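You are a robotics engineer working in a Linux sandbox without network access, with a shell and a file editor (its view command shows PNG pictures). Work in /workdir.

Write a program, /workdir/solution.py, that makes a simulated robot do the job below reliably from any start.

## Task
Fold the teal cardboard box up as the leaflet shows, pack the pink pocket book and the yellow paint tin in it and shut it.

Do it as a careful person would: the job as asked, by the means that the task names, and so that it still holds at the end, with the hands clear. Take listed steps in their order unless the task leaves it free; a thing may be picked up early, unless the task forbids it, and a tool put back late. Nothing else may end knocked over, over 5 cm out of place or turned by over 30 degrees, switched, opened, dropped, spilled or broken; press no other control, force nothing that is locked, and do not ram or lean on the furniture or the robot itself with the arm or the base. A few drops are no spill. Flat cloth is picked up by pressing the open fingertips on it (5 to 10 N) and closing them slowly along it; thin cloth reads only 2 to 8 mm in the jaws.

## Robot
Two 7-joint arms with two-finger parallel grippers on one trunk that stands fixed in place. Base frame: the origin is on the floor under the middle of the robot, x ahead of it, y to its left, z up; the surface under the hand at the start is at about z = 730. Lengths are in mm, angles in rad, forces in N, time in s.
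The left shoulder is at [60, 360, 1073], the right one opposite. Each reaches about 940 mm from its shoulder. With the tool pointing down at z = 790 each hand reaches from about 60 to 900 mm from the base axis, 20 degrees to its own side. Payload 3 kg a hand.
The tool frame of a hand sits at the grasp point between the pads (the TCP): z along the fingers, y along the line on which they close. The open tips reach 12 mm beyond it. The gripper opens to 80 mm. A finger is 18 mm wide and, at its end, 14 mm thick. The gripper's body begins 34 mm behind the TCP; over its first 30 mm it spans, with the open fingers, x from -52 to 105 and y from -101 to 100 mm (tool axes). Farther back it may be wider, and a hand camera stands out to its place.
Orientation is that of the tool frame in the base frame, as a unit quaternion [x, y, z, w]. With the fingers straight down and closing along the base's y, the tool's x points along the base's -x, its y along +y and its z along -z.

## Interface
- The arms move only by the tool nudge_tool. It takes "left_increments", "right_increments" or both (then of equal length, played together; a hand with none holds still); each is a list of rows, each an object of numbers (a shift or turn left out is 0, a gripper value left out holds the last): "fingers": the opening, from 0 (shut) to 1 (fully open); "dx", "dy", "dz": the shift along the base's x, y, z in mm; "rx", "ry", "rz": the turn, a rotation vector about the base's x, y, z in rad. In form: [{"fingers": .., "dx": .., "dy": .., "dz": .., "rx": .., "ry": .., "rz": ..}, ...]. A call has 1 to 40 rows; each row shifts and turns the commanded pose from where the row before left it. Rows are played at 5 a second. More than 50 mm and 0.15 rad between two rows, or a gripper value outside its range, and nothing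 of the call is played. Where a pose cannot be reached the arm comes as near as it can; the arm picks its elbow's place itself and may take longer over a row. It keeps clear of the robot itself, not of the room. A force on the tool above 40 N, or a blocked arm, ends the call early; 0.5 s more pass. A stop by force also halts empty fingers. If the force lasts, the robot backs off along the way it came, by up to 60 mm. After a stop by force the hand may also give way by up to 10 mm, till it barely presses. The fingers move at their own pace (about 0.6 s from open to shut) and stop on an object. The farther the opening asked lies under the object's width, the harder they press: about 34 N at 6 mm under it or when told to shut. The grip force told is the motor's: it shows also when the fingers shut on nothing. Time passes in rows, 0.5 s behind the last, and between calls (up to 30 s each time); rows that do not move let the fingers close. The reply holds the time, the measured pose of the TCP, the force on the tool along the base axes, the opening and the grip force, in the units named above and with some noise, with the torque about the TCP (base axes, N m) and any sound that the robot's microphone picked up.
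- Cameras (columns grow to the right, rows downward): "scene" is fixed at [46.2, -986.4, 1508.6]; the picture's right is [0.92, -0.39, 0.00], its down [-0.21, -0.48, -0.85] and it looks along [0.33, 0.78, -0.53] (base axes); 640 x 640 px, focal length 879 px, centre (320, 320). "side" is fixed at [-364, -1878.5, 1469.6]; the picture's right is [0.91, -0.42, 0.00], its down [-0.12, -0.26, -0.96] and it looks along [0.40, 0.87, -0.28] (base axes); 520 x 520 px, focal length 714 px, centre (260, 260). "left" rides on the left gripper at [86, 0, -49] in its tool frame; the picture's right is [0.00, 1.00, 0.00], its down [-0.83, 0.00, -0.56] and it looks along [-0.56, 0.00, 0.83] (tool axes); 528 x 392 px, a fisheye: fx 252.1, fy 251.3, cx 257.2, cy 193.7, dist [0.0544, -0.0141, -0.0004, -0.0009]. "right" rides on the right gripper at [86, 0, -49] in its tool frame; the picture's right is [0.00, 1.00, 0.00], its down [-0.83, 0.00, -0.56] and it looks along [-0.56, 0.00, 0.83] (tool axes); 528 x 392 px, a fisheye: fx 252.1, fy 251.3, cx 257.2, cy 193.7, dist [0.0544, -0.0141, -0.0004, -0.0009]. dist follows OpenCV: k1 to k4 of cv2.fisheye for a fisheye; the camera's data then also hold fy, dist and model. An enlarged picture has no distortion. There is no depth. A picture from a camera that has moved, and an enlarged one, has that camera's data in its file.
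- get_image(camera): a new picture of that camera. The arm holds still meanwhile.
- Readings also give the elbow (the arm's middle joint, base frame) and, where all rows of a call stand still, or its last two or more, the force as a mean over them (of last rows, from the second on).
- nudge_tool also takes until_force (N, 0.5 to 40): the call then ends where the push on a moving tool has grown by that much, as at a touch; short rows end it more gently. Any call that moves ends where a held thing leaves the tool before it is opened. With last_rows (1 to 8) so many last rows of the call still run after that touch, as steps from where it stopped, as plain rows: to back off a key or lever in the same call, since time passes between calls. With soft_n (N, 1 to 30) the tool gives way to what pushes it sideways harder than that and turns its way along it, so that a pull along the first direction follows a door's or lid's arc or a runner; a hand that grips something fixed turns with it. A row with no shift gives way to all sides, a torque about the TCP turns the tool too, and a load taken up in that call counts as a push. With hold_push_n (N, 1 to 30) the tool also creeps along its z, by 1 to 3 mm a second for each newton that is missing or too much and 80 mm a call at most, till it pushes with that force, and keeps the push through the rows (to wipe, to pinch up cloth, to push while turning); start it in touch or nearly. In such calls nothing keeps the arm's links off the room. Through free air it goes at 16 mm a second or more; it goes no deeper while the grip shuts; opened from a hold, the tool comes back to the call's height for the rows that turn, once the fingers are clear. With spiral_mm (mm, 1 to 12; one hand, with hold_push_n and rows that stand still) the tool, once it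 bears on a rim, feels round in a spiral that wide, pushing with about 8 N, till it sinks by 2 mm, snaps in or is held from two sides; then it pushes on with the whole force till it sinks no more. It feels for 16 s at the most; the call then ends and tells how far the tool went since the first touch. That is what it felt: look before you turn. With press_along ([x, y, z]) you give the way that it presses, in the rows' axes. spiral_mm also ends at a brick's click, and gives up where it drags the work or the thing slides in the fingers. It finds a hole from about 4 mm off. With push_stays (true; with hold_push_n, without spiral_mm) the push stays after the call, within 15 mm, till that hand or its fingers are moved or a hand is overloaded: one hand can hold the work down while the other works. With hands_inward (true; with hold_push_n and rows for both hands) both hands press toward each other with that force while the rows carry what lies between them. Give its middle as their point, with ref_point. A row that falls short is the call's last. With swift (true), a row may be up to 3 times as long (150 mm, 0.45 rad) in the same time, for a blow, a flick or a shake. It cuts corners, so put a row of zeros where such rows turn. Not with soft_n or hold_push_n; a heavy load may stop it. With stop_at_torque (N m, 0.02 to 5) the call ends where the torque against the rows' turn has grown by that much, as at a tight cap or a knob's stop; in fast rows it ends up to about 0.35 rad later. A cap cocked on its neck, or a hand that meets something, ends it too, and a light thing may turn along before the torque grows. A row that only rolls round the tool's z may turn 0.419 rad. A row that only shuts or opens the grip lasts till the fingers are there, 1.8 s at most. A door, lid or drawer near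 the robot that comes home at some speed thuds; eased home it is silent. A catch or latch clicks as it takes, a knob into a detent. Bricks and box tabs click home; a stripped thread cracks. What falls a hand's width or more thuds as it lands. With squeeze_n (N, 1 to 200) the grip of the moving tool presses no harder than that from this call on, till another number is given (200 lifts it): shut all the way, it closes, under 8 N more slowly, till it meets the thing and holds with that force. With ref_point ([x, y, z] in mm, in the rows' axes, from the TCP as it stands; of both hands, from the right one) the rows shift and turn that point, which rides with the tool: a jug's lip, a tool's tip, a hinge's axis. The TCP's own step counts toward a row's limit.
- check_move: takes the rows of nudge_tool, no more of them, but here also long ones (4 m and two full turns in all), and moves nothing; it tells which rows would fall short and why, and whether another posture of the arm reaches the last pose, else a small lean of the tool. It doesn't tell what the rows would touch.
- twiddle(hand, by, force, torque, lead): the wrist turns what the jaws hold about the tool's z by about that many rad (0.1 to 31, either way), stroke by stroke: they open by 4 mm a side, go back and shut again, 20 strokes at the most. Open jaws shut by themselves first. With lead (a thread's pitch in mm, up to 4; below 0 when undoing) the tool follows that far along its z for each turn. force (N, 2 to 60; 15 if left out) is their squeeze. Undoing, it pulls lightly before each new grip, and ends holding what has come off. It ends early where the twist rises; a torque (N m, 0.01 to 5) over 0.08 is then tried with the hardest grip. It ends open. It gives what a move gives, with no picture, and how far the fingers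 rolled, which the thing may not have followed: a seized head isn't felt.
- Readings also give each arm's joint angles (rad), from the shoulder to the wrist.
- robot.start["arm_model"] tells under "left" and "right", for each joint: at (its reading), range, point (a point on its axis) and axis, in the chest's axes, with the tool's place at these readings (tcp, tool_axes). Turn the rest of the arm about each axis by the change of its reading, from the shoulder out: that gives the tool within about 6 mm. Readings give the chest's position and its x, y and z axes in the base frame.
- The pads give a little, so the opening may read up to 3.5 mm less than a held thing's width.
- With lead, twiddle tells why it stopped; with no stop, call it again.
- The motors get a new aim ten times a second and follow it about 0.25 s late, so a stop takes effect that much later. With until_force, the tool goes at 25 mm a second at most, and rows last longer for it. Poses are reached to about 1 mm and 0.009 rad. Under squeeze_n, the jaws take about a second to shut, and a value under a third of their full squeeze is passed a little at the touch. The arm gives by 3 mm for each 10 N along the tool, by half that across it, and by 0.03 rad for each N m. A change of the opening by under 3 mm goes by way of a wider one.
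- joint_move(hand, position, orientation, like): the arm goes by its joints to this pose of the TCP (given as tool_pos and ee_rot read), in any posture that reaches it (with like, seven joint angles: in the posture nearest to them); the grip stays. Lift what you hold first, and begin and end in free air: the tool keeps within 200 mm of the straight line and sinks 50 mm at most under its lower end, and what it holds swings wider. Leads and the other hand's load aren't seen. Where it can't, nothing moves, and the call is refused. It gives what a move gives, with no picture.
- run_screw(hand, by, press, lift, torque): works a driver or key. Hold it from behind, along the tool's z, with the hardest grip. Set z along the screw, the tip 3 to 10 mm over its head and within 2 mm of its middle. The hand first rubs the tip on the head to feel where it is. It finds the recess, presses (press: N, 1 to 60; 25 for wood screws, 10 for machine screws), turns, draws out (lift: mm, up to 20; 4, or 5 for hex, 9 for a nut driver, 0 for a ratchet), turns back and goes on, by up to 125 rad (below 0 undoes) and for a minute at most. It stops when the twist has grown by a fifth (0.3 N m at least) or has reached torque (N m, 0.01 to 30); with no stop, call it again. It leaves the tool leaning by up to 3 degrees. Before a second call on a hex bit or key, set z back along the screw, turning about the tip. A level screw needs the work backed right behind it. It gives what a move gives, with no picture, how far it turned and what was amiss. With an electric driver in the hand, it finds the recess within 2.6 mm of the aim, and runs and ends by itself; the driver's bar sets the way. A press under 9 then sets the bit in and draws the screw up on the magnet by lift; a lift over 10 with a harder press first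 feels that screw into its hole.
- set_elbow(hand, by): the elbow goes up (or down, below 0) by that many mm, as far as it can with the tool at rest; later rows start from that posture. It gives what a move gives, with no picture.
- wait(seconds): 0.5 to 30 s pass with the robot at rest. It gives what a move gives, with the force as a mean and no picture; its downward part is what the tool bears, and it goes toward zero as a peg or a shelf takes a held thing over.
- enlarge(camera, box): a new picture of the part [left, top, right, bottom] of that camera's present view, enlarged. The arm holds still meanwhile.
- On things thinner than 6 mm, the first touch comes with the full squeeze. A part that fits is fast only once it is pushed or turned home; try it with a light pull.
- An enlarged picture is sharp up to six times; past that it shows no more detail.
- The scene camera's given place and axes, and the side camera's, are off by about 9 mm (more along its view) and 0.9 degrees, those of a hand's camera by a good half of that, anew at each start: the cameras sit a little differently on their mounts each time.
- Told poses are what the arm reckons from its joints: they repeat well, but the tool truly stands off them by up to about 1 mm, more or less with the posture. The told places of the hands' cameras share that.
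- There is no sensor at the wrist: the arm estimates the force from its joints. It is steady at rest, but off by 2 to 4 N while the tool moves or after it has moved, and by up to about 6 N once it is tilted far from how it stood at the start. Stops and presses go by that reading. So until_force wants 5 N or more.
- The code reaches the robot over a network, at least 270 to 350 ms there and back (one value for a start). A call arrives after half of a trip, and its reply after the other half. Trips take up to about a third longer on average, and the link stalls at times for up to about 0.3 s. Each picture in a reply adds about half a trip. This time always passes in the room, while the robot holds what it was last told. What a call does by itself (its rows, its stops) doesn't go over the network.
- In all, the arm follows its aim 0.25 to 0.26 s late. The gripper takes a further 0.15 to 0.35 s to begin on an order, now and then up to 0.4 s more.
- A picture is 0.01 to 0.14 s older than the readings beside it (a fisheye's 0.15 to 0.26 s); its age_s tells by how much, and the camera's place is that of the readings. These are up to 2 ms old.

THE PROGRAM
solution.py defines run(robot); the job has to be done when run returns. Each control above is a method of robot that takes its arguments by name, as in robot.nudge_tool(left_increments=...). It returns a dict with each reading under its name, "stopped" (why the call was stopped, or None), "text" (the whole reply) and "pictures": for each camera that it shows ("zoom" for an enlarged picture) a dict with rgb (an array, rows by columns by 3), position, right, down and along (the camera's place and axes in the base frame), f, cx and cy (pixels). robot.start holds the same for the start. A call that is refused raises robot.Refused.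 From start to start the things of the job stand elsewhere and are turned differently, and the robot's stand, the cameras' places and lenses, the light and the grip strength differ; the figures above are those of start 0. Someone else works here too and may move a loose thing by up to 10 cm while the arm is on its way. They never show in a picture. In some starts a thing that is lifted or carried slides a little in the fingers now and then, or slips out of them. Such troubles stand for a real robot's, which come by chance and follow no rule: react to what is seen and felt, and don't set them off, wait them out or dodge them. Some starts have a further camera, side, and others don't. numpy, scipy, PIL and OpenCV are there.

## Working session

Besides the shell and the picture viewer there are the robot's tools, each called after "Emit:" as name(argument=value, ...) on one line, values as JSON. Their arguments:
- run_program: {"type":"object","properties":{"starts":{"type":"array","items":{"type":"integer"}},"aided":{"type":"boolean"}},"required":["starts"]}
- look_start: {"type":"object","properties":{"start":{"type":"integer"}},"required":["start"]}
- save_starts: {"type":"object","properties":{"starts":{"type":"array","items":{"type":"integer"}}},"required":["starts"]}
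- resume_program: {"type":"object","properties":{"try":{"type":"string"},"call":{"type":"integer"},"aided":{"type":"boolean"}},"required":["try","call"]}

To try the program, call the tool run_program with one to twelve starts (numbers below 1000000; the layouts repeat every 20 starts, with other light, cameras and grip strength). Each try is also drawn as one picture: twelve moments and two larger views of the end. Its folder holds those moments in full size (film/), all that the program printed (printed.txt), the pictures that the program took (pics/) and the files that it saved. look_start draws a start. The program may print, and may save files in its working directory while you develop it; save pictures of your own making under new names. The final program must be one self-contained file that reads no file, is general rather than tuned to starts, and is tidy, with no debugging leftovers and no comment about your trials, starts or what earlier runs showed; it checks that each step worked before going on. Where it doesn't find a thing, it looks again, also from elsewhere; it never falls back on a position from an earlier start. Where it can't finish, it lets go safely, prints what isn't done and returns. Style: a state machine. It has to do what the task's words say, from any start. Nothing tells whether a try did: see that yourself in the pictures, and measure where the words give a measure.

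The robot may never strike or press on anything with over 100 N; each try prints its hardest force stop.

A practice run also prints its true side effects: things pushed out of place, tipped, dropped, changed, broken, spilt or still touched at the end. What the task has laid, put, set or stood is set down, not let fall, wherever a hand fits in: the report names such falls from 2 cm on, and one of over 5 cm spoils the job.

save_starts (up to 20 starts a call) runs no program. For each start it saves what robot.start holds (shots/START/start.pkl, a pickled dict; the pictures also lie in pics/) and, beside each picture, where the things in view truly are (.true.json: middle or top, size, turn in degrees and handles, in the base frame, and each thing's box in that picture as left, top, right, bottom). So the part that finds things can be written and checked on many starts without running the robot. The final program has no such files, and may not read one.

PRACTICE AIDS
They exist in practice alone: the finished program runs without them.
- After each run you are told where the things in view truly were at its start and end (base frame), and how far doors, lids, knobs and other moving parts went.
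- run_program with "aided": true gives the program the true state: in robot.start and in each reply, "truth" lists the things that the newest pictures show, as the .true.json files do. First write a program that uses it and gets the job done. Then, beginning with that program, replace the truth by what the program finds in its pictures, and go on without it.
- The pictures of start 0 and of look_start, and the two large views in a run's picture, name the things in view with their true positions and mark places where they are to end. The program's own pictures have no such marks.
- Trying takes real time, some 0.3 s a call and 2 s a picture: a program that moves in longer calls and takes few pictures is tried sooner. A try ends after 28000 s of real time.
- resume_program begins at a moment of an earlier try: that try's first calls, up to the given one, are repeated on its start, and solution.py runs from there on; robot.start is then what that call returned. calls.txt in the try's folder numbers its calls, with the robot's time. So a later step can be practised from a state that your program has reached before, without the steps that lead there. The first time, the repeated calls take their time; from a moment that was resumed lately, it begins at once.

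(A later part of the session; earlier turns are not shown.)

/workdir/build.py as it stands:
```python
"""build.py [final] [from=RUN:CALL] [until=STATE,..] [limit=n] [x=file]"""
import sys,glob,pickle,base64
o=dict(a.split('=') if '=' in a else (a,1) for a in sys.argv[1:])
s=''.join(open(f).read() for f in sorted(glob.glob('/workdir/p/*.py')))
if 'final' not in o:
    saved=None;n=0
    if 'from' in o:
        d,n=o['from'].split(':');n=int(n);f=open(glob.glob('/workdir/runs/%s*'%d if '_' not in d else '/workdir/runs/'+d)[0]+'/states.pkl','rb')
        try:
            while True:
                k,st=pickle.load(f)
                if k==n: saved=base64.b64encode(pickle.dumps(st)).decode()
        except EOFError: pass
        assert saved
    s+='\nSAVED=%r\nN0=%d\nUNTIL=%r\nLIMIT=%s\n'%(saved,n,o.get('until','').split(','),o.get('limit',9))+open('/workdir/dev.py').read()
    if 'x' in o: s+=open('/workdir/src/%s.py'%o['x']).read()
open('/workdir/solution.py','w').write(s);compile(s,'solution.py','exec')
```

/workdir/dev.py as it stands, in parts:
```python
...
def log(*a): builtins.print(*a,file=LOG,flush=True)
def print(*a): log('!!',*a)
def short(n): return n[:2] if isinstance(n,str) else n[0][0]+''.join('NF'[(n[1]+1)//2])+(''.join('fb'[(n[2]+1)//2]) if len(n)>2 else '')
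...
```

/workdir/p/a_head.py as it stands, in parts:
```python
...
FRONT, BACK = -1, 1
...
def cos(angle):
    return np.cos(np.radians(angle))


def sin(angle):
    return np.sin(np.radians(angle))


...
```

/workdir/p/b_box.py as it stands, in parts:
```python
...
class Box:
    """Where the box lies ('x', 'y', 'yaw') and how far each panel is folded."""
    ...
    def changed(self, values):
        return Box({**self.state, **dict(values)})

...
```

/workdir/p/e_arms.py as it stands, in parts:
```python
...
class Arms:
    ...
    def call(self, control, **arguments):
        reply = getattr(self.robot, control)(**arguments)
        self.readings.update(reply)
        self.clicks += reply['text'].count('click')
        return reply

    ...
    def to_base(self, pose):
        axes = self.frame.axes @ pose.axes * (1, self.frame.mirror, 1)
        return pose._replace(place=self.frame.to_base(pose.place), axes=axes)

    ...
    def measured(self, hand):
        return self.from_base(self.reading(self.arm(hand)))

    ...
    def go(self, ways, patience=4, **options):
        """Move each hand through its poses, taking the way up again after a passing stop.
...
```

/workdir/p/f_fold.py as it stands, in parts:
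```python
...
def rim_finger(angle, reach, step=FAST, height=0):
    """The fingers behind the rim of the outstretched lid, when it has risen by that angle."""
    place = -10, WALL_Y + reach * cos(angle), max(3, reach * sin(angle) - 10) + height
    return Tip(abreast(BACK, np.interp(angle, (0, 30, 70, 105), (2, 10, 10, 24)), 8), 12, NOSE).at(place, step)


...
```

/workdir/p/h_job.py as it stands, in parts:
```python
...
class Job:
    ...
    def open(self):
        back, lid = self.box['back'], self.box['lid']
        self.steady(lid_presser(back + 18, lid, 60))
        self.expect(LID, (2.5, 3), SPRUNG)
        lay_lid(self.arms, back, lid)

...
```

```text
truly, at the end (base frame, mm): teal cardboard box middle [576.0, -301.0, 731.0], turned 0.0 degrees; pink pocket book middle [582.0, -316.0, 743.0], turned 0.0 degrees; teal cardboard box inside top [576.0, -299.0, 733.0], turned 0.0 degrees; yellow paint tin middle [605.0, 420.0, 739.0], turned 165.0 degrees; teal cardboard box right lid wing middle [653.0, -109.0, 771.0], turned to 93.3 degrees (shut 90.0, open 0.0); teal cardboard box lid middle [577.0, -107.0, 753.0], turned to 7.4 degrees (shut 90.0, open 0.0); teal cardboard box left lid wing middle [501.0, -108.0, 771.0], turned to 92.2 degrees (shut 90.0, open 0.0); teal cardboard box lid flap middle [577.0, -37.0, 789.0], turned to 76.2 degrees (shut 90.0, open 0.0); teal cardboard box right back ear middle [631.0, -225.0, 756.0], turned to 82.4 degrees (shut 90.0, open 0.0); teal cardboard box left back ear middle [521.0, -224.0, 756.0], turned to 83.4 degrees (shut 90.0, open 0.0); teal cardboard box back wall middle [576.0, -200.0, 734.0], turned to 5.9 degrees (shut 90.0, open 0.0); teal cardboard box right side middle [658.0, -302.0, 756.0],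 turned to 88.9 degrees (shut 90.0, open 0.0); teal cardboard box left side middle [494.0, -300.0, 756.0], turned to 88.9 degrees (shut 90.0, open 0.0); teal cardboard box wall top middle [575.0, -374.0, 780.0], turned to 84.8 degrees (shut 90.0, open 0.0); teal cardboard box inner wall middle [575.0, -371.0, 756.0], turned to 94.3 degrees (shut 90.0, open 0.0); teal cardboard box front wall middle [575.0, -378.0, 756.0], turned to 89.4 degrees (shut 90.0, open 0.0)
truly, parts that move: teal cardboard box left back ear turns from 90 (shut) to 0 (open) degrees: 0 at the start, -13.7 to 84 on the way, 83.4 at the end; teal cardboard box left side turns from 90 (shut) to 0 (open) degrees: 0 at the start, 0 to 142.7 on the way, 88.9 at the end; teal cardboard box back wall turns from 90 (shut) to 0 (open) degrees: -0 at the start, -0.2 to 76.9 on the way, 5.9 at the end; teal cardboard box left lid wing turns from 90 (shut) to 0 (open) degrees: 0 at the start, 0 to 156.4 on the way, 92.2 at the end; teal cardboard box lid turns from 90 (shut) to 0 (open) degrees: -0 at the start, -0.1 to 42.8 on the way, 7.4 at the end; teal cardboard box left front ear turns from 90 (shut) to 0 (open) degrees: -0 at the start, -13.5 to 90.8 on the way, 89.6 at the end; teal cardboard box front wall turns from 90 (shut) to 0 (open) degrees: -0 at the start, -0 to 90.5 on the way, 89.4 at the end; teal cardboard box right back ear turns from 90 (shut) to 0 (open) degrees: 0 at the start, -15.9 to 88.5 on the way, 82.4 at the end
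Could not prise the rim of the lid off the table: the finger slid off its edge. Looking again.
Could not prise the rim of the lid off the table: the finger slid off its edge. Looking again.
Could not carry the paint tin: the box seems to have moved. Looking again.
Could not see how far the box is folded: it is not where it was. Looking again.
Could not find the box: stopped in row 5 (left hand): the arm was blocked (forearm on something outside); the commanded pose is now the measured one. Looking again.
Could not see how far the box is folded: it is not where it was. Looking again.
Could not find the box: stopped in row 5 (left hand): the arm was blocked (forearm on something outside); the commanded pose is now the measured one. Looking again.
Could not see how far the box is folded: it is not where it was. Looking again.
Could not find the box: it is not in view. Looking again.
Could not see how far the box is folded: it is not where it was. Looking again.
Could not find the box: stopped in row 3 (left hand): the arm was blocked (forearm on something outside); the commanded pose is now the measured one. Looking again.
Could not see how far the box is folded: it is not where it was. Looking again.
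Could not find the box: it is not in view. Looking again.
Could not see how far the box is folded: it is not where it was. Looking again.
Could not find the box: stopped in row 3 (left hand): the arm was blocked (forearm on something outside); the commanded pose is now the measured one. Looking again.
Could not see how far the box is folded: it is not where it was. Looking again.
Could not find the box: it is not in view. Looking again.
Could not see how far the box is folded: it is not where it was. Looking again.
Not done: find the box; pack the paint tin; shut the lid.

start 3015: the program ran to its end; ended at 862 s after 349 calls; force stops 1, the hardest at 40 N; side effects: none; picture: runs/100_start3015/film.png
truly, at the start (base frame, mm): teal cardboard box middle [454.0, 91.0, 731.0], turned -168.0 degrees; pink pocket book middle [503.0, 390.0, 740.0], turned -37.0 degrees; teal cardboard box inside top [455.0, 89.0, 733.0], turned -168.0 degrees; yellow paint tin middle [690.0, 389.0, 739.0], turned -134.0 degrees; teal cardboard box left back ear middle [579.0, 16.0, 731.0], turned to 0.0 degrees (shut 90.0, open 0.0); teal cardboard box back wall middle [476.0, -7.0, 731.0], turned to -0.0 degrees (shut 90.0, open 0.0); teal cardboard box left lid wing middle [590.0, -83.0, 731.0], turned to 0.0 degrees (shut 90.0, open 0.0); teal cardboard box lid middle [496.0, -101.0, 731.0], turned to 0.0 degrees (shut 90.0, open 0.0); teal cardboard box left side middle [557.0, 114.0, 731.0], turned to -0.0 degrees (shut 90.0, open 0.0); teal cardboard box right back ear middle [373.0, -30.0, 731.0], turned to 0.0 degrees (shut 90.0, open 0.0); teal cardboard box lid flap middle [516.0, -189.0, 731.0], turned to 0.0 degrees (shut 90.0, open 0.0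); teal cardboard box right lid wing middle [404.0, -124.0, 731.0], turned to 0.0 degrees (shut 90.0, open 0.0); teal cardboard box right side middle [351.0, 68.0, 731.0], turned to 0.0 degrees (shut 90.0, open 0.0); teal cardboard box left front ear middle [535.0, 214.0, 731.0], turned to -0.0 degrees (shut 90.0, open 0.0); teal cardboard box front wall middle [433.0, 189.0, 731.0], turned to -0.0 degrees (shut 90.0, open 0.0); box leaflet middle [850.0, -8.0, 863.0], turned -107.0 degrees
truly, at the end (base frame, mm): teal cardboard box middle [487.0, 56.0, 731.0], turned 179.0 degrees; pink pocket book middle [489.0, 83.0, 743.0], turned -1.0 degrees; teal cardboard box inside top [487.0, 54.0, 733.0], turned 179.0 degrees; yellow paint tin middle [488.0, 9.0, 742.0], turned 179.0 degrees; teal cardboard box wall top middle [488.0, 129.0, 780.0], turned to 85.4 degrees (shut 90.0, open 0.0); teal cardboard box front wall middle [488.0, 133.0, 756.0], turned to 89.4 degrees (shut 90.0, open 0.0); teal cardboard box inner wall middle [488.0, 125.0, 756.0], turned to 93.7 degrees (shut 90.0, open 0.0); teal cardboard box lid flap middle [488.0, 121.0, 756.0], turned to 85.8 degrees (shut 90.0, open 0.0); teal cardboard box lid middle [487.0, 49.0, 778.0], turned to 93.9 degrees (shut 90.0, open 0.0); teal cardboard box left front ear middle [540.0, 128.0, 756.0], turned to 89.6 degrees (shut 90.0, open 0.0); teal cardboard box right front ear middle [435.0, 130.0, 756.0], turned to 89.6 degrees (shut 90.0, open 0.0); teal cardboard box left lid wing middle [563.0, 50.0, 759.0], turned to 93.4 degrees (shut 90.0, open 0.0); teal cardboard box right lid wing middle [411.0, 52.0, 759.0], turned to 92.0 degrees (shut 90.0, open 0.0); teal cardboard box left side middle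 [569.0, 55.0, 756.0], turned to 89.5 degrees (shut 90.0, open 0.0); teal cardboard box right side middle [405.0, 57.0, 756.0], turned to 89.5 degrees (shut 90.0, open 0.0); teal cardboard box back wall middle [486.0, -22.0, 756.0], turned to 87.5 degrees (shut 90.0, open 0.0)
truly, parts that move: teal cardboard box left back ear turns from 90 (shut) to 0 (open) degrees: 0 at the start, -16.2 to 90.1 on the way, 89.4 at the end; teal cardboard box back wall turns from 90 (shut) to 0 (open) degrees: -0 at the start, -0.1 to 90.6 on the way, 87.5 at the end; teal cardboard box left lid wing turns from 90 (shut) to 0 (open) degrees: 0 at the start, 0 to 158.5 on the way, 93.4 at the end; teal cardboard box lid turns from 90 (shut) to 0 (open) degrees: 0 at the start, -0.1 to 93.9 on the way, 93.9 at the end; teal cardboard box left side turns from 90 (shut) to 0 (open) degrees: -0 at the start, -0 to 143.4 on the way, 89.5 at the end; teal cardboard box right back ear turns from 90 (shut) to 0 (open) degrees: 0 at the start, -14 to 90.1 on the way, 89.4 at the end; teal cardboard box lid flap turns from 90 (shut) to 0 (open) degrees: 0 at the start, 0 to 132.8 on the way, 85.8 at the end; teal cardboard box right lid wing turns from 90 (shut) to 0 (open) degrees: 0 at the start, 0 to 159 on the way, 92 at the end
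The box is folded, packed and shut.

start 3016: the program ran to its end; ended at 1096 s after 426 calls; force stops 0; side effects: none; picture: runs/100_start3016/film.png
truly, at the start (base frame, mm): teal cardboard box middle [464.0, -48.0, 731.0], turned 3.0 degrees; pink pocket book middle [451.0, 388.0, 740.0], turned 88.0 degrees; teal cardboard box inside top [464.0, -47.0, 733.0], turned 3.0 degrees; yellow paint tin middle [569.0, 335.0, 739.0], turned -33.0 degrees; teal cardboard box right side middle [569.0, -43.0, 731.0], turned to -0.0 degrees (shut 90.0, open 0.0); teal cardboard box right front ear middle [574.0, -145.0, 731.0], turned to -0.0 degrees (shut 90.0, open 0.0); teal cardboard box front wall middle [469.0, -149.0, 731.0], turned to -0.0 degrees (shut 90.0, open 0.0); teal cardboard box wall top middle [470.0, -176.0, 731.0], turned to -0.0 degrees (shut 90.0, open 0.0); teal cardboard box lid flap middle [449.0, 239.0, 731.0], turned to 0.0 degrees (shut 90.0, open 0.0); teal cardboard box inner wall middle [472.0, -203.0, 731.0], turned to 0.0 degrees (shut 90.0, open 0.0); teal cardboard box right back ear middle [564.0, 57.0, 731.0], turned to 0.0 degrees (shut 90.0, open 0.0); teal cardboard box back wall middle [459.0, 52.0, 731.0], turned to -0.0 degrees (shut 90.0, open 0.0); teal cardboard box left side middle [358.0, -54.0, 731.0], turned to -0.0 degrees (shut 90.0, open 0.0); teal cardboard box left front ear middle [364.0, -156.0, 731.0], turned to -0.0 degrees (shut 90.0, open 0.0); box leaflet middle [810.0, -33.0, 863.0], turned -80.0 degrees; teal cardboard box left back ear middle [353.0, 46.0, 731.0], turned to 0.0 degrees (shut 90.0, open 0.0)
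truly, at the end (base frame, mm): teal cardboard box middle [463.0, -63.0, 731.0], turned 0.0 degrees; pink pocket book middle [466.0, -95.0, 743.0], turned 0.0 degrees; teal cardboard box inside top [463.0, -61.0, 733.0], turned 0.0 degrees; yellow paint tin middle [464.0, -21.0, 742.0], turned -1.0 degrees; teal cardboard box wall top middle [463.0, -136.0, 780.0], turned to 86.8 degrees (shut 90.0, open 0.0); teal cardboard box right front ear middle [516.0, -136.0, 756.0], turned to 89.6 degrees (shut 90.0, open 0.0); teal cardboard box front wall middle [463.0, -140.0, 756.0], turned to 89.4 degrees (shut 90.0, open 0.0); teal cardboard box inner wall middle [463.0, -133.0, 756.0], turned to 92.3 degrees (shut 90.0, open 0.0); teal cardboard box lid flap middle [463.0, -128.0, 755.0], turned to 85.4 degrees (shut 90.0, open 0.0); teal cardboard box lid middle [463.0, -56.0, 777.0], turned to 94.3 degrees (shut 90.0, open 0.0); teal cardboard box left front ear middle [411.0, -136.0, 756.0], turned to 89.6 degrees (shut 90.0, open 0.0); teal cardboard box right lid wing middle [539.0, -58.0, 759.0], turned to 92.9 degrees (shut 90.0, open 0.0); teal cardboard box right side middle [545.0, -63.0, 756.0], turned to 89.6 degrees (shut 90.0, open 0.0); teal cardboard box back wall middle [464.0, 15.0, 756.0], turned to 87.5 degrees (shut 90.0, open 0.0); teal cardboard box right back ear middle [518.0, 10.0, 756.0], turned to 89.4 degrees (shut 90.0, open 0.0); teal cardboard box left lid wing middle [387.0, -58.0, 759.0], turned to 91.7 degrees (shut 90.0, open 0.0)
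truly, parts that move: teal cardboard box right side turns from 90 (shut) to 0 (open) degrees: -0 at the start, -0 to 143.9 on the way, 89.6 at the end; teal cardboard box right front ear turns from 90 (shut) to 0 (open) degrees: -0 at the start, -17 to 90.5 on the way, 89.6 at the end; teal cardboard box front wall turns from 90 (shut) to 0 (open) degrees: -0 at the start, -0 to 90.5 on the way, 89.4 at the end; teal cardboard box wall top turns from 90 (shut) to 0 (open) degrees: -0 at the start, -0 to 98.3 on the way, 86.8 at the end; teal cardboard box lid flap turns from 90 (shut) to 0 (open) degrees: 0 at the start, 0 to 132.6 on the way, 85.4 at the end; teal cardboard box inner wall turns from 90 (shut) to 0 (open) degrees: 0 at the start, 0 to 101 on the way, 92.3 at the end; teal cardboard box right back ear turns from 90 (shut) to 0 (open) degrees: 0 at the start, -17.4 to 90.9 on the way, 89.4 at the end; teal cardboard box back wall turns from 90 (shut) to 0 (open) degrees: -0 at the start, -0.1 to 90.5 on the way, 87.5 at the end
Could not carry the paint tin: it slipped out of the fingers. Looking again.
The box is folded, packed and shut.
```

```bash
cd /workdir; ls runs/100_start3013/pics/*.png | sed 's/.*\///; s/.png//' | tail -75 | tr '\n' ' '; python3 - <<'E'
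import glob
from PIL import Image,ImageDraw
fs=sorted(glob.glob('runs/100_start3013/pics/*.png'))[-44:-14]
W=Image.new('RGB',(6*264,5*196))
for i,f in enumerate(fs):
    im=Image.open(f).convert('RGB').resize((264,196));ImageDraw.Draw(im).text((5,5),f.split('/')[-1],fill='yellow');W.paste(im,(i%6*264,i//6*196))
W.save('tmp/f3013.png')
E
```

```text
252_right 253_left 256_right 257_left 264_right 265_left 269_right 270_left 279_right 280_left 284_right 285_left 293_right 294_left 296_right 297_left 306_right 307_left 310_right 311_left 319_right 320_left 324_right 325_left 332_right 333_left 337_right 338_left 350_right 351_left 353_right 354_left 366_right 367_left 371_right 372_left 379_right 380_left 385_right 386_left 392_right 393_left 398_left 400_left 405_right 406_left 412_left 414_left 416_left 422_left 424_left 429_right 430_left 436_right 438_left 442_right 443_left 447_right 448_left 451_right 452_left 454_right 455_left 459_right 460_left 463_right 464_left 467_right 468_left 472_right 473_left 475_right 476_left 478_right 479_left 
```

View /workdir/tmp/f3013.png

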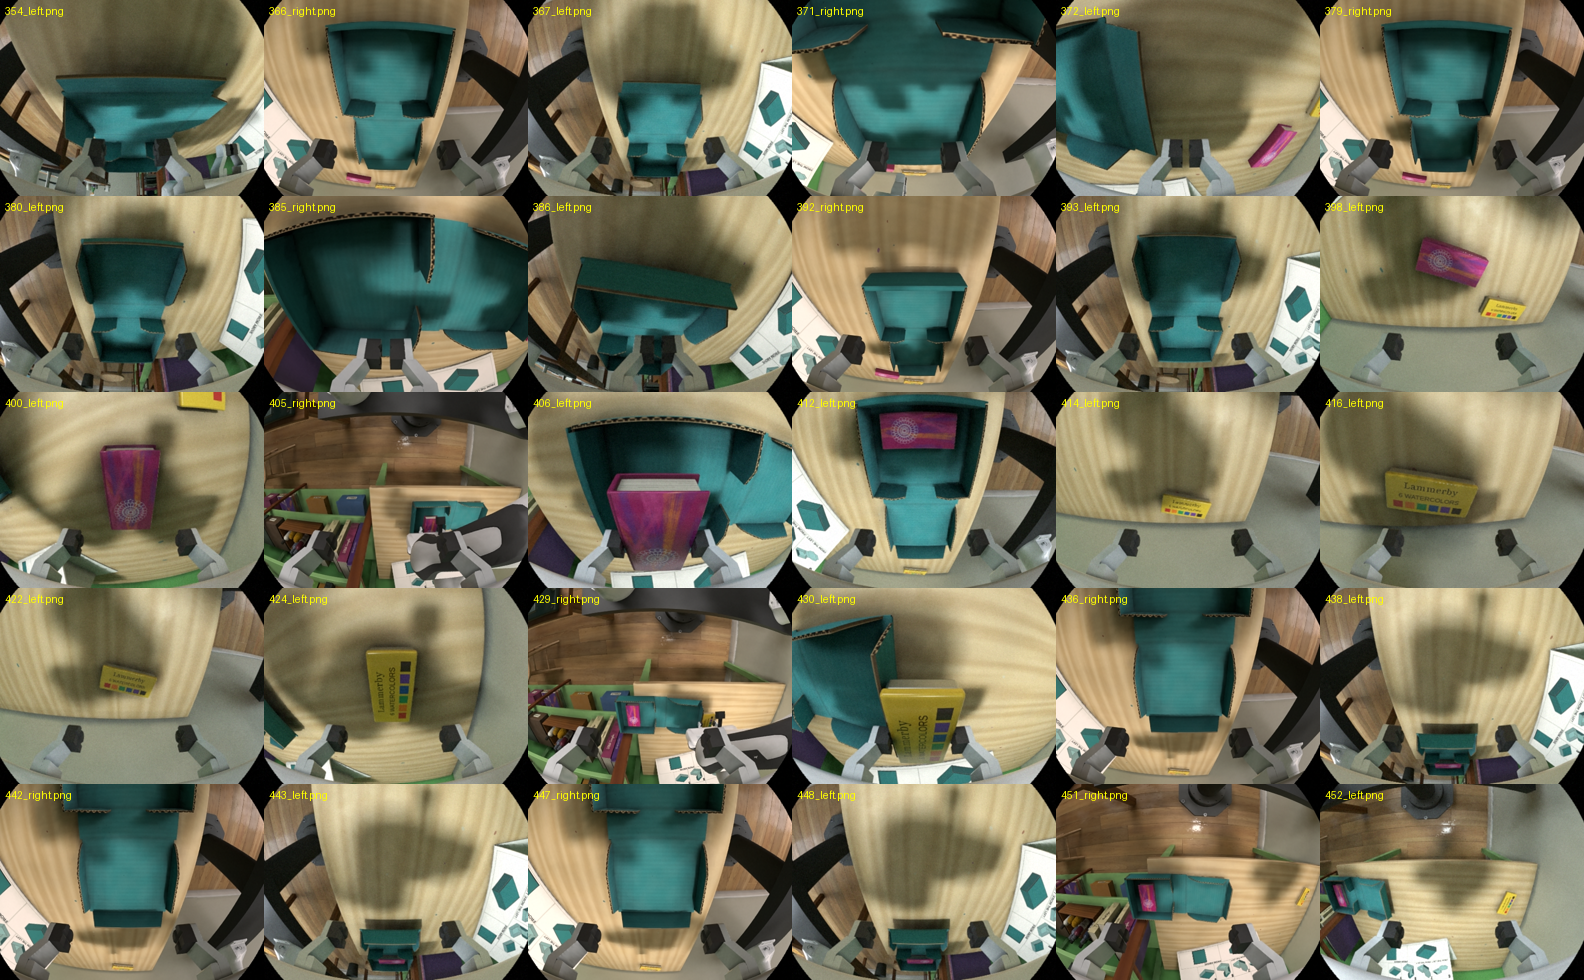

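```bash
cd /workdir; python3 build.py limit=4; cat b.sh s.sh
```

```text
#!/bin/bash
# b.sh RUN : only what is unusual
cd /workdir; ./s.sh $1 | python3 -c "
import sys,re
for l in sys.stdin:
    head,rest=l.split(':',1);o=[];seen=set()
    for t in re.split(r' (?=\d+[A-Z]{3})',rest.strip()):
        n=re.match(r'\d+([^>({ ]*)',t)[1];t=t.replace('{left}','',0 if 'ROLL' not in t else 9).replace('{touch}','',1).replace('{cc}','').replace(' !! The box is folded, packed and shut.',' OK')
        big=[e for e in re.findall(r'\(([+-][\d.]+)\)',t) if abs(float(e))>9]
        if '{' in t or '!!' in t or big or 'halt' in t or 'Error' in t or 'SHUT' in n or (n in seen and not re.match('SIDE|FIND',n)): o.append(t)
        seen.add(n)
    print(head[5:],*o)"
#!/bin/bash
# s.sh RUNGLOB [fromcall] : terse summary of the logs
cd /workdir; for d in runs/$1*; do echo -n "#### ${d#runs/} $(tail -1 $d/calls.txt | cut -d' ' -f1-2):"; grep -E '^==|^!!|##|^   (seen|table|spot)|^halted|Error|^  File' $d/log.txt | python3 -c "
import sys,re
last={};n=0;N=int('${2:-0}')
for l in sys.stdin:
    l=l.rstrip()
    if l.startswith('=='): n=int(l.split()[1])
    if l.startswith('   seen'):
        o=[]
        for k,v,e in re.findall(r'(\w+)=(-?[\d.]+)(\([^)]*\))?',l):
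            if e and (abs(float(e[1:-1]))<(2.5 if k in('x','y') else 1 if k=='ya' else 8 if float(v)==0 else 4) or k in('to','in')): e=''
            if e or abs(float(v)-last.get(k,0))>(8 if k[0]=='e' else 5) and k not in('to','in'): o.append('%s%.0f%s'%('' if not e and k[0] in'ew' else k,float(v),e))
            last[k]=float(v)
        if n>=N and o: print('>'+','.join(o),end='')
    elif n<N or 'INSPECT' in l: pass
    elif l.startswith('=='): print(' '+re.sub(r' t=\d+|[][,\x27 ]|None|pocket|paint','',l[3:].replace('-1','-').replace('[1','[+').replace(' 1]','+')).strip(),end='')
    elif '##' in l:
        m=re.search(r'limit at (\d+)',l)
        print('{%s}'%(m[1]+'N' if m else 'left' if 'left the tool' in l else 'touch' if 'as much' in l else 'c'*l.count('click') if 'click' in l else l.split()[0]+l[l.index('##')+2:][:130]),end='')
    elif l.startswith('   spot'):
        m=re.search(r'in box \[(.*?)\] yaw (\S+)',l);print('(%.0f,%.0f,%.0f)'%(*map(float,m[1].split()[:2]),float(m[2])),end='')
    elif l.startswith('   table'): pass
    else: print(' '+l[:150].replace('. Looking again.',''),end='')
print()"; done
```

Emit:
run_program(starts=[3013,3008,3010], aided=true)

```text
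start 3013: the program ran to its end; ended at 974 s after 394 calls; force stops 0; side effects: none; picture: runs/101_start3013/film.png
truly, at the start (base frame, mm): teal cardboard box middle [618.0, -23.0, 731.0], turned 44.0 degrees; pink pocket book middle [724.0, 363.0, 740.0], turned -19.0 degrees; teal cardboard box inside top [617.0, -21.0, 733.0], turned 44.0 degrees; yellow paint tin middle [605.0, 468.0, 739.0], turned 167.0 degrees; teal cardboard box left back ear middle [472.0, -25.0, 731.0], turned to 0.0 degrees (shut 90.0, open 0.0); teal cardboard box left side middle [542.0, -97.0, 731.0], turned to 0.0 degrees (shut 90.0, open 0.0); teal cardboard box back wall middle [547.0, 49.0, 731.0], turned to -0.0 degrees (shut 90.0, open 0.0); teal cardboard box left lid wing middle [410.0, 53.0, 731.0], turned to 0.0 degrees (shut 90.0, open 0.0); teal cardboard box lid middle [480.0, 118.0, 731.0], turned to -0.0 degrees (shut 90.0, open 0.0); teal cardboard box left front ear middle [614.0, -170.0, 731.0], turned to -0.0 degrees (shut 90.0, open 0.0); teal cardboard box front wall middle [688.0, -95.0, 731.0], turned to -0.0 degrees (shut 90.0, open 0.0); teal cardboard box right back ear middle [623.0, 123.0, 731.0], turned to 0.0 degrees (shut 90.0, open 0.0); teal cardboard box right side middle [693.0, 51.0, 731.0], turned to -0.0 degrees (shut 90.0, open 0.0); teal cardboard box lid flap middle [417.0, 183.0, 731.0], turned to 0.0 degrees (shut 90.0, open 0.0); teal cardboard box wall top middle [707.0, -114.0, 731.0], turned to -0.0 degrees (shut 90.0, open 0.0); teal cardboard box right lid wing middle [546.0, 186.0, 731.0], turned to 0.0 degrees (shut 90.0, open 0.0)
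truly, at the end (base frame, mm): teal cardboard box middle [583.0, -54.0, 731.0], turned 0.0 degrees; pink pocket book middle [588.0, -84.0, 743.0], turned 0.0 degrees; teal cardboard box inside top [583.0, -53.0, 733.0], turned 0.0 degrees; yellow paint tin middle [588.0, -9.0, 742.0], turned 179.0 degrees; teal cardboard box wall top middle [582.0, -128.0, 780.0], turned to 85.9 degrees (shut 90.0, open 0.0); teal cardboard box lid flap middle [582.0, -120.0, 758.0], turned to 86.4 degrees (shut 90.0, open 0.0); teal cardboard box front wall middle [582.0, -131.0, 756.0], turned to 89.4 degrees (shut 90.0, open 0.0); teal cardboard box inner wall middle [582.0, -124.0, 756.0], turned to 93.3 degrees (shut 90.0, open 0.0); teal cardboard box lid middle [583.0, -47.0, 779.0], turned to 93.3 degrees (shut 90.0, open 0.0); teal cardboard box left front ear middle [530.0, -128.0, 756.0], turned to 89.6 degrees (shut 90.0, open 0.0); teal cardboard box right front ear middle [635.0, -128.0, 756.0], turned to 89.6 degrees (shut 90.0, open 0.0); teal cardboard box left lid wing middle [506.0, -50.0, 760.0], turned to 91.8 degrees (shut 90.0, open 0.0); teal cardboard box right lid wing middle [659.0, -51.0, 760.0], turned to 93.1 degrees (shut 90.0, open 0.0); teal cardboard box left side middle [501.0, -54.0, 756.0], turned to 89.5 degrees (shut 90.0, open 0.0); teal cardboard box back wall middle [583.0, 23.0, 756.0], turned to 87.4 degrees (shut 90.0, open 0.0); teal cardboard box right side middle [664.0, -55.0, 756.0], turned to 89.5 degrees (shut 90.0, open 0.0)
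truly, parts that move: teal cardboard box left back ear turns from 90 (shut) to 0 (open) degrees: 0 at the start, -12.9 to 90.1 on the way, 89.4 at the end; teal cardboard box left side turns from 90 (shut) to 0 (open) degrees: 0 at the start, 0 to 142.3 on the way, 89.5 at the end; teal cardboard box back wall turns from 90 (shut) to 0 (open) degrees: -0 at the start, -1.8 to 90.6 on the way, 87.4 at the end; teal cardboard box left lid wing turns from 90 (shut) to 0 (open) degrees: 0 at the start, 0 to 157.7 on the way, 91.8 at the end; teal cardboard box lid turns from 90 (shut) to 0 (open) degrees: -0 at the start, -0.8 to 93.3 on the way, 93.3 at the end; teal cardboard box left front ear turns from 90 (shut) to 0 (open) degrees: -0 at the start, -12.7 to 94.4 on the way, 89.6 at the end; teal cardboard box front wall turns from 90 (shut) to 0 (open) degrees: -0 at the start, -0 to 90.7 on the way, 89.4 at the end; teal cardboard box right back ear turns from 90 (shut) to 0 (open) degrees: 0 at the start, -16.8 to 90.1 on the way, 89.4 at the end

start 3008: the program ran to its end; ended at 916 s after 372 calls; force stops 0; side effects: none; picture: runs/101_start3008/film.png
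truly, at the start (base frame, mm): teal cardboard box middle [478.0, -91.0, 731.0], turned -5.0 degrees; pink pocket book middle [467.0, 408.0, 740.0], turned -69.0 degrees; teal cardboard box inside top [478.0, -89.0, 733.0], turned -5.0 degrees; yellow paint tin middle [599.0, 356.0, 739.0], turned 105.0 degrees; brown sample album middle [729.0, -412.0, 1096.0], turned -90.0 degrees; teal cardboard box right side middle [583.0, -101.0, 731.0], turned to -0.0 degrees (shut 90.0, open 0.0); teal cardboard box lid flap middle [505.0, 195.0, 731.0], turned to 0.0 degrees (shut 90.0, open 0.0); teal cardboard box right front ear middle [573.0, -203.0, 731.0], turned to -0.0 degrees (shut 90.0, open 0.0); black sample album middle [727.0, -453.0, 1083.0], turned -90.0 degrees; teal cardboard box right back ear middle [593.0, -1.0, 731.0], turned to 0.0 degrees (shut 90.0, open 0.0); box leaflet middle [826.0, 32.0, 863.0], turned -107.0 degrees; teal cardboard box left lid wing middle [402.0, 117.0, 731.0], turned to 0.0 degrees (shut 90.0, open 0.0); teal cardboard box front wall middle [468.0, -191.0, 731.0], turned to -0.0 degrees (shut 90.0, open 0.0); teal cardboard box wall top middle [466.0, -218.0, 731.0], turned to -0.0 degrees (shut 90.0, open 0.0); teal cardboard box inner wall middle [463.0, -245.0, 731.0], turned to 0.0 degrees (shut 90.0, open 0.0); teal cardboard box lid middle [497.0, 105.0, 731.0], turned to 0.0 degrees (shut 90.0, open 0.0)
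truly, at the end (base frame, mm): teal cardboard box middle [456.0, -57.0, 731.0], turned -1.0 degrees; pink pocket book middle [455.0, -85.0, 743.0], turned -1.0 degrees; teal cardboard box inside top [456.0, -55.0, 733.0], turned -1.0 degrees; yellow paint tin middle [457.0, -12.0, 742.0], turned 179.0 degrees; teal cardboard box wall top middle [455.0, -130.0, 780.0], turned to 86.0 degrees (shut 90.0, open 0.0); teal cardboard box right front ear middle [507.0, -131.0, 756.0], turned to 89.6 degrees (shut 90.0, open 0.0); teal cardboard box lid flap middle [455.0, -122.0, 757.0], turned to 86.1 degrees (shut 90.0, open 0.0); teal cardboard box front wall middle [454.0, -133.0, 756.0], turned to 89.4 degrees (shut 90.0, open 0.0); teal cardboard box inner wall middle [455.0, -126.0, 756.0], turned to 93.1 degrees (shut 90.0, open 0.0); teal cardboard box lid middle [456.0, -50.0, 778.0], turned to 93.6 degrees (shut 90.0, open 0.0); teal cardboard box left front ear middle [402.0, -129.0, 756.0], turned to 89.6 degrees (shut 90.0, open 0.0); teal cardboard box right lid wing middle [532.0, -54.0, 760.0], turned to 93.0 degrees (shut 90.0, open 0.0); teal cardboard box right side middle [538.0, -58.0, 756.0], turned to 89.5 degrees (shut 90.0, open 0.0); teal cardboard box back wall middle [457.0, 21.0, 756.0], turned to 87.5 degrees (shut 90.0, open 0.0); teal cardboard box right back ear middle [512.0, 16.0, 756.0], turned to 89.4 degrees (shut 90.0, open 0.0); teal cardboard box left lid wing middle [380.0, -51.0, 760.0], turned to 91.9 degrees (shut 90.0, open 0.0)
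truly, parts that move: teal cardboard box right side turns from 90 (shut) to 0 (open) degrees: -0 at the start, -0 to 142.8 on the way, 89.5 at the end; teal cardboard box lid flap turns from 90 (shut) to 0 (open) degrees: 0 at the start, 0 to 132.3 on the way, 86.1 at the end; teal cardboard box right front ear turns from 90 (shut) to 0 (open) degrees: -0 at the start, -13.7 to 91.6 on the way, 89.6 at the end; teal cardboard box right back ear turns from 90 (shut) to 0 (open) degrees: 0 at the start, -14 to 90 on the way, 89.4 at the end; teal cardboard box left lid wing turns from 90 (shut) to 0 (open) degrees: 0 at the start, 0 to 159 on the way, 91.9 at the end; teal cardboard box front wall turns from 90 (shut) to 0 (open) degrees: -0 at the start, -0 to 90.6 on the way, 89.4 at the end; teal cardboard box wall top turns from 90 (shut) to 0 (open) degrees: -0 at the start, -0 to 98.3 on the way, 86 at the end; teal cardboard box inner wall turns from 90 (shut) to 0 (open) degrees: 0 at the start, -1 to 108.6 on the way, 93.1 at the end

start 3010: the program ran to its end; ended at 998 s after 398 calls; force stops 0; side effects: none; picture: runs/101_start3010/film.png
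truly, at the start (base frame, mm): teal cardboard box middle [473.0, 3.0, 731.0], turned 16.0 degrees; pink pocket book middle [328.0, 425.0, 740.0], turned -173.0 degrees; teal cardboard box inside top [472.0, 5.0, 733.0], turned 16.0 degrees; yellow paint tin middle [672.0, 416.0, 739.0], turned 107.0 degrees; teal cardboard box front wall middle [501.0, -93.0, 731.0], turned to -0.0 degrees (shut 90.0, open 0.0); teal cardboard box wall top middle [509.0, -120.0, 731.0], turned to -0.0 degrees (shut 90.0, open 0.0); teal cardboard box inner wall middle [517.0, -146.0, 731.0], turned to 0.0 degrees (shut 90.0, open 0.0); teal cardboard box left front ear middle [401.0, -125.0, 731.0], turned to -0.0 degrees (shut 90.0, open 0.0); teal cardboard box left side middle [371.0, -27.0, 731.0], turned to -0.0 degrees (shut 90.0, open 0.0); teal cardboard box right front ear middle [603.0, -65.0, 731.0], turned to -0.0 degrees (shut 90.0, open 0.0); teal cardboard box right side middle [574.0, 33.0, 731.0], turned to -0.0 degrees (shut 90.0, open 0.0); box leaflet middle [731.0, 35.0, 863.0], turned -94.0 degrees; teal cardboard box back wall middle [444.0, 100.0, 731.0], turned to -0.0 degrees (shut 90.0, open 0.0); teal cardboard box left back ear middle [343.0, 69.0, 731.0], turned to 0.0 degrees (shut 90.0, open 0.0); brown sample album middle [629.0, -412.0, 1096.0], turned -90.0 degrees; teal cardboard box right back ear middle [546.0, 129.0, 731.0], turned to 0.0 degrees (shut 90.0, open 0.0)
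truly, at the end (base frame, mm): teal cardboard box middle [406.0, -56.0, 731.0], turned 1.0 degrees; pink pocket book middle [409.0, -84.0, 743.0], turned -178.0 degrees; teal cardboard box inside top [406.0, -55.0, 733.0], turned 1.0 degrees; yellow paint tin middle [405.0, -12.0, 742.0], turned -179.0 degrees; teal cardboard box wall top middle [408.0, -130.0, 780.0], turned to 87.3 degrees (shut 90.0, open 0.0); teal cardboard box right front ear middle [461.0, -129.0, 756.0], turned to 89.6 degrees (shut 90.0, open 0.0); teal cardboard box front wall middle [408.0, -133.0, 756.0], turned to 89.4 degrees (shut 90.0, open 0.0); teal cardboard box inner wall middle [408.0, -126.0, 756.0], turned to 91.8 degrees (shut 90.0, open 0.0); teal cardboard box lid flap middle [408.0, -122.0, 757.0], turned to 85.9 degrees (shut 90.0, open 0.0); teal cardboard box right lid wing middle [482.0, -50.0, 760.0], turned to 94.0 degrees (shut 90.0, open 0.0); teal cardboard box right side middle [488.0, -55.0, 756.0], turned to 89.5 degrees (shut 90.0, open 0.0); teal cardboard box lid middle [406.0, -49.0, 778.0], turned to 93.8 degrees (shut 90.0, open 0.0); teal cardboard box right back ear middle [459.0, 18.0, 756.0], turned to 89.4 degrees (shut 90.0, open 0.0); teal cardboard box left front ear middle [356.0, -131.0, 756.0], turned to 89.6 degrees (shut 90.0, open 0.0); teal cardboard box back wall middle [405.0, 21.0, 756.0], turned to 87.5 degrees (shut 90.0, open 0.0); teal cardboard box left lid wing middle [330.0, -54.0, 760.0], turned to 92.1 degrees (shut 90.0, open 0.0)
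truly, parts that move: teal cardboard box front wall turns from 90 (shut) to 0 (open) degrees: -0 at the start, -0 to 90.5 on the way, 89.4 at the end; teal cardboard box wall top turns from 90 (shut) to 0 (open) degrees: -0 at the start, -0 to 97.7 on the way, 87.3 at the end; teal cardboard box inner wall turns from 90 (shut) to 0 (open) degrees: 0 at the start, -0.4 to 107.3 on the way, 91.8 at the end; teal cardboard box left front ear turns from 90 (shut) to 0 (open) degrees: -0 at the start, -13.7 to 90.6 on the way, 89.6 at the end; teal cardboard box left side turns from 90 (shut) to 0 (open) degrees: -0 at the start, -0 to 142.7 on the way, 89.5 at the end; teal cardboard box right front ear turns from 90 (shut) to 0 (open) degrees: -0 at the start, -18.6 to 90.6 on the way, 89.6 at the end; teal cardboard box right side turns from 90 (shut) to 0 (open) degrees: -0 at the start, -0 to 144.6 on the way, 89.5 at the end; teal cardboard box back wall turns from 90 (shut) to 0 (open) degrees: -0 at the start, -0.4 to 90.6 on the way, 87.5 at the end
```

```bash
cd /workdir; cp bak/solution099.py solution.py; ./b.sh 101; python3 - <<'E'
import glob
from PIL import Image,ImageDraw
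a=sorted(glob.glob('runs/100_start3013/pics/*.png'));n=lambda f:int(f.split('/')[-1][:3])
fs=[f for f in a if 250<=n(f)<=294]
fs=fs[:2]+fs[4:]
fs+=sorted(glob.glob('runs/100_start3008/pics/*.png'))[-24:-12][::1]
fs+=sorted(glob.glob('runs/099_start3000/pics/*.png'))[-20:-14]
W=Image.new('RGB',(6*264,5*196))
for i,f in enumerate(fs):
    im=Image.open(f).convert('RGB').resize((264,196));ImageDraw.Draw(im).text((5,5),f[14:18]+' '+f.split('/')[-1],fill='yellow');W.paste(im,(i%6*264,i//6*196))
W.save('tmp/f3013b.png')
E
```

```text
101_start3008 372 915.8 302PLACE054>y-53 350SHUT>ba80(-7.5),li95,fl80(-6.2),eFb85(-4.5),y-60(-3.4) OK
101_start3010 398 997.8 290PLACE054>x405,y-49 310SLIDEbook 317CARRYbook{left} !! Could not carry the pocket book: it slipped out of the fingers 336SLIDEbook 343CARRYbook 375SHUT>ba82(-5.2),li93,fl80(-6.4),eNb84(-5.4),wN98(+5.8),y-61(-4.8),ya2(+1.1) OK
101_start3013 394 973.8 24PLACE->x578,ya2 134ROLL !! Could not fold the front wall over the ears: its inner part has caught>fr51,y-40 157ROLL>fr90 306FLAP>fl82 318PLACE054>x580,y-51 372SHUT>ba84,li90,eNb84(-5.9) OK
```

View /workdir/tmp/f3013b.png

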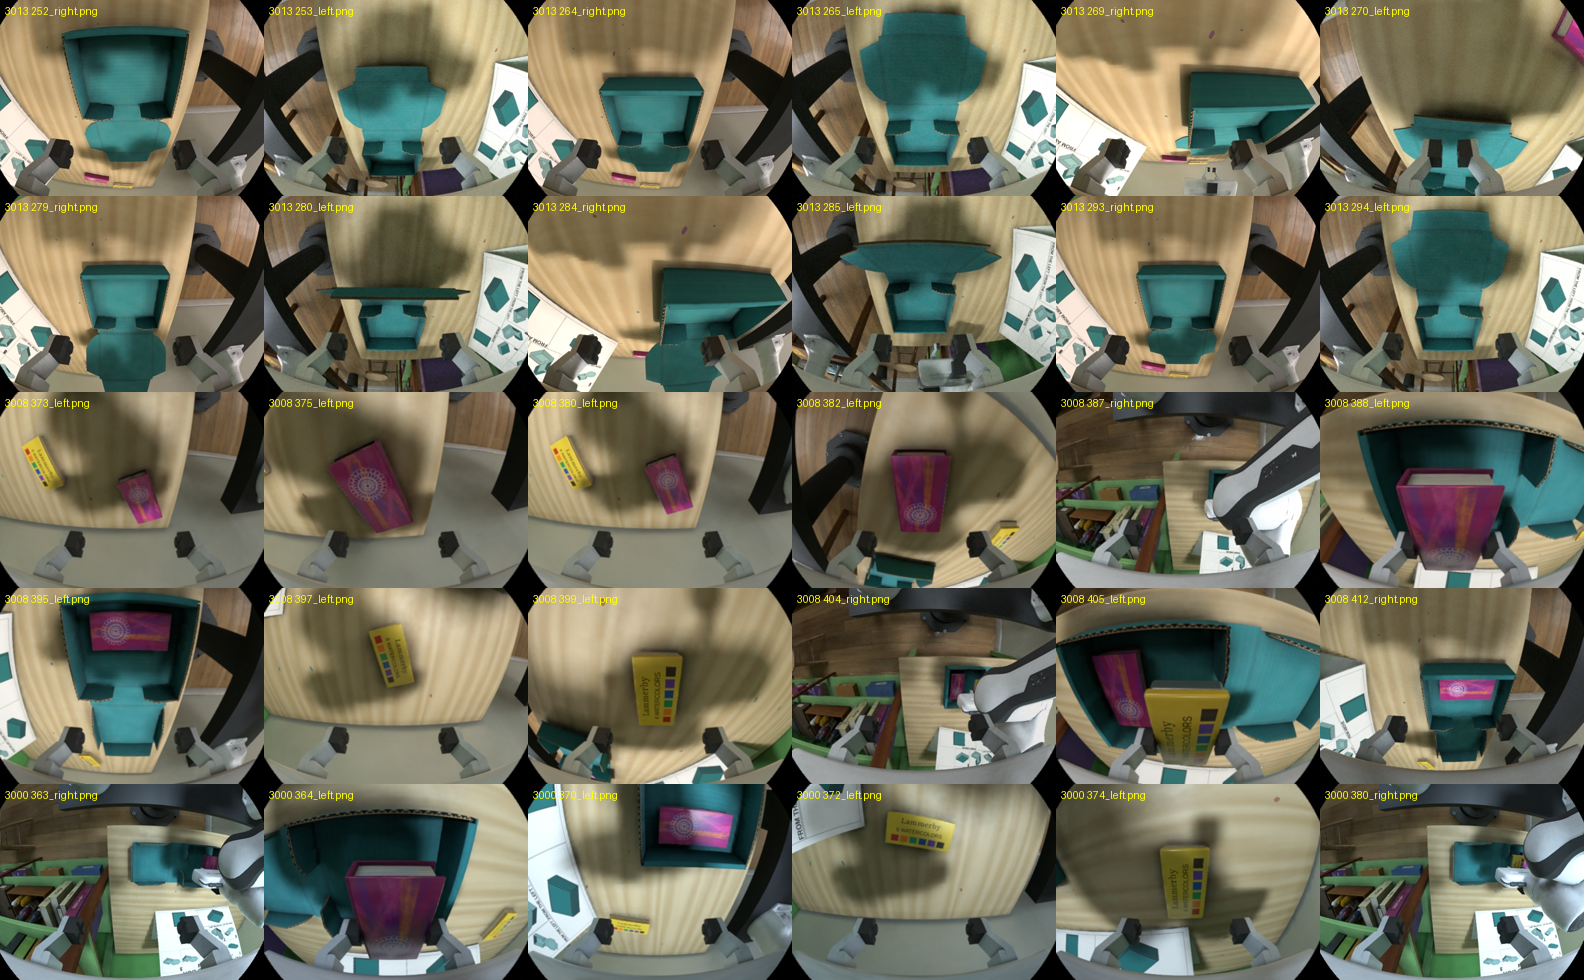

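```bash
cd /workdir; python3 - <<'E'
import glob
a=sorted(glob.glob('runs/100_start3013/pics/*.png'));a=[f for f in a if not f.split('/')[-1].startswith('000')]
L=[l.split() for l in open('runs/100_start3013/calls.txt')]
g=[l[0] for l in L if l[3]=='get_image'];print(len(a),len(g))
m={f.split('/')[-1][:3]:c for f,c in zip(a,g)};print({k:v for k,v in m.items() if k in('253','265','270','279','280','285','294','393','412')})
c=int(m['270']);print([' '.join(l) for l in L[c-1:c+8]])
E
grep -A16 "BACK" runs/101_start3013/log.txt | cut -c1-200 | grep -v fit | head -14
```

```text
145 145
{'253': '215', '265': '226', '270': '231', '279': '239', '280': '240', '285': '244', '294': '252', '393': '345', '412': '363'}
['231 524.2 s get_image', '232 527.5 s nudge_tool', '233 536.4 s nudge_tool', '234 538.8 s nudge_tool', '235 541.6 s wait', '236 546.5 s nudge_tool', '237 548.1 s nudge_tool', '238 550.0 s nudge_tool', '239 550.3 s get_image']
== 223 t=513 BACK 
  224 JM right [-0.1 0.3 0.5 2.2 -0.2 0.7 -1. ] dq 0.03 t516 |
  225 JM left [0.2 0.3 0.2 2.2 -0.1 0.7 -1.1] dq 0.01 t517 |
  226 f[96 -84 97] e[-0.4 0.1 0.1] F[2 -1 -2] w80 b[-8 324 74] e[0.4 0. -0.3] F[-1 0 2] w12 |
  229 f[97 -79 62] e[0.5 0.1 5.8] F[-5 1 12] w80 |
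  230 f[98 -79 62] e[1.6 -0.1 5.5] F[-1 -1 12] w80 b[-9 121 228] e[0.1 0.3 0.2] F[-3 3 1] w12 | x=575 ba=63 li=18 fl=26 eFb=87 ti=1 z=2
  231 f[98 -79 62] e[1.7 0. 5.6] F[0 -1 12] w80 b[-8 27 220] e[0.9 0.3 0.5] F[-2 0 1] w12 | ba=90 li=16 eFb=90 ti=0 z=1
  232 f[98 -79 62] e[1.7 0.1 5.6] F[0 -2 12] w80 |
  233 f[98 -79 62] e[1.6 0.1 5.6] F[2 -1 11] w80 b[-8 289 222] e[0.9 0.5 -0.3] F[-1 1 -1] w12 | ba=40 li=5.2 fl=21 eFb=85 z=0
== 233 t=542 INSPECT 
  234 f[669 -131 80] e[0. 0. 0.] F[0 1 0] w80 |
  235 f[572 -150 210] e[-0.8 -0.1 -0.1] F[0 1 -2] w80 b[574 150 210] e[1.6 0.2 0.4] F[0 0 1] w80 |
   seen fr=89.5 to=88.0(+2.2) in=91.0(-2.3) ba=38.9 li=6.5(+1.5) fl=20.0 sN=89.0 eNf=89.5 eNb=83.6 sF=89.0 eFf=89.5 eFb=85.8 x=573.4(-1.4) y=-52.1(+1.9) ya=0.1 elb 328.0 -335.0
== 237 t=546 OPEN 
```

```bash
cd /workdir; cat > src/back1.py <<'E'

def experiment(job):
    A=job.arms;spy=A.robot
    def look():
        for c in('left','right'): A.call('get_image',camera=c)
        T=spy.tb;log('   true',*['%s=%.1f'%(short(n),T[n]) for n in('x','y','yaw','back','lid','flap',('ear',-1,1),('ear',1,1),'tilt') if n in T])
    A.call('get_image',camera='scene');look()
    job.box=A.frame=Box({k:v for k,v in spy.tb.items()})
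    want=rim_finger(0,238,height=60);off=A.measured(BACK).place-want.place;log('finger off',off)
    o=job.box.to_base(off*(1,1,0));A.frame=job.box.changed({'x':o[0],'y':o[1]})
    flap=FLAP or spy.tb['flap']
    reach=np.hypot(191+40*cos(flap),40*sin(flap))
    way=lambda angles:[rim_finger(a,reach-np.interp(a,(3,6,30,90),(0,8,4,-2))) for a in angles]
    A.go({BACK:[rim_finger(0,238,height=10),rim_finger(0,238,3),rim_finger(3,reach+1,3)]+way([*range(4,10),10,13])});look()
    for a in range(16,107,18): A.go({BACK:way(range(a,min(a+18,107),3))});look()
FLAP=20
E
python3 build.py x=back1
```

```text
(no output)
```

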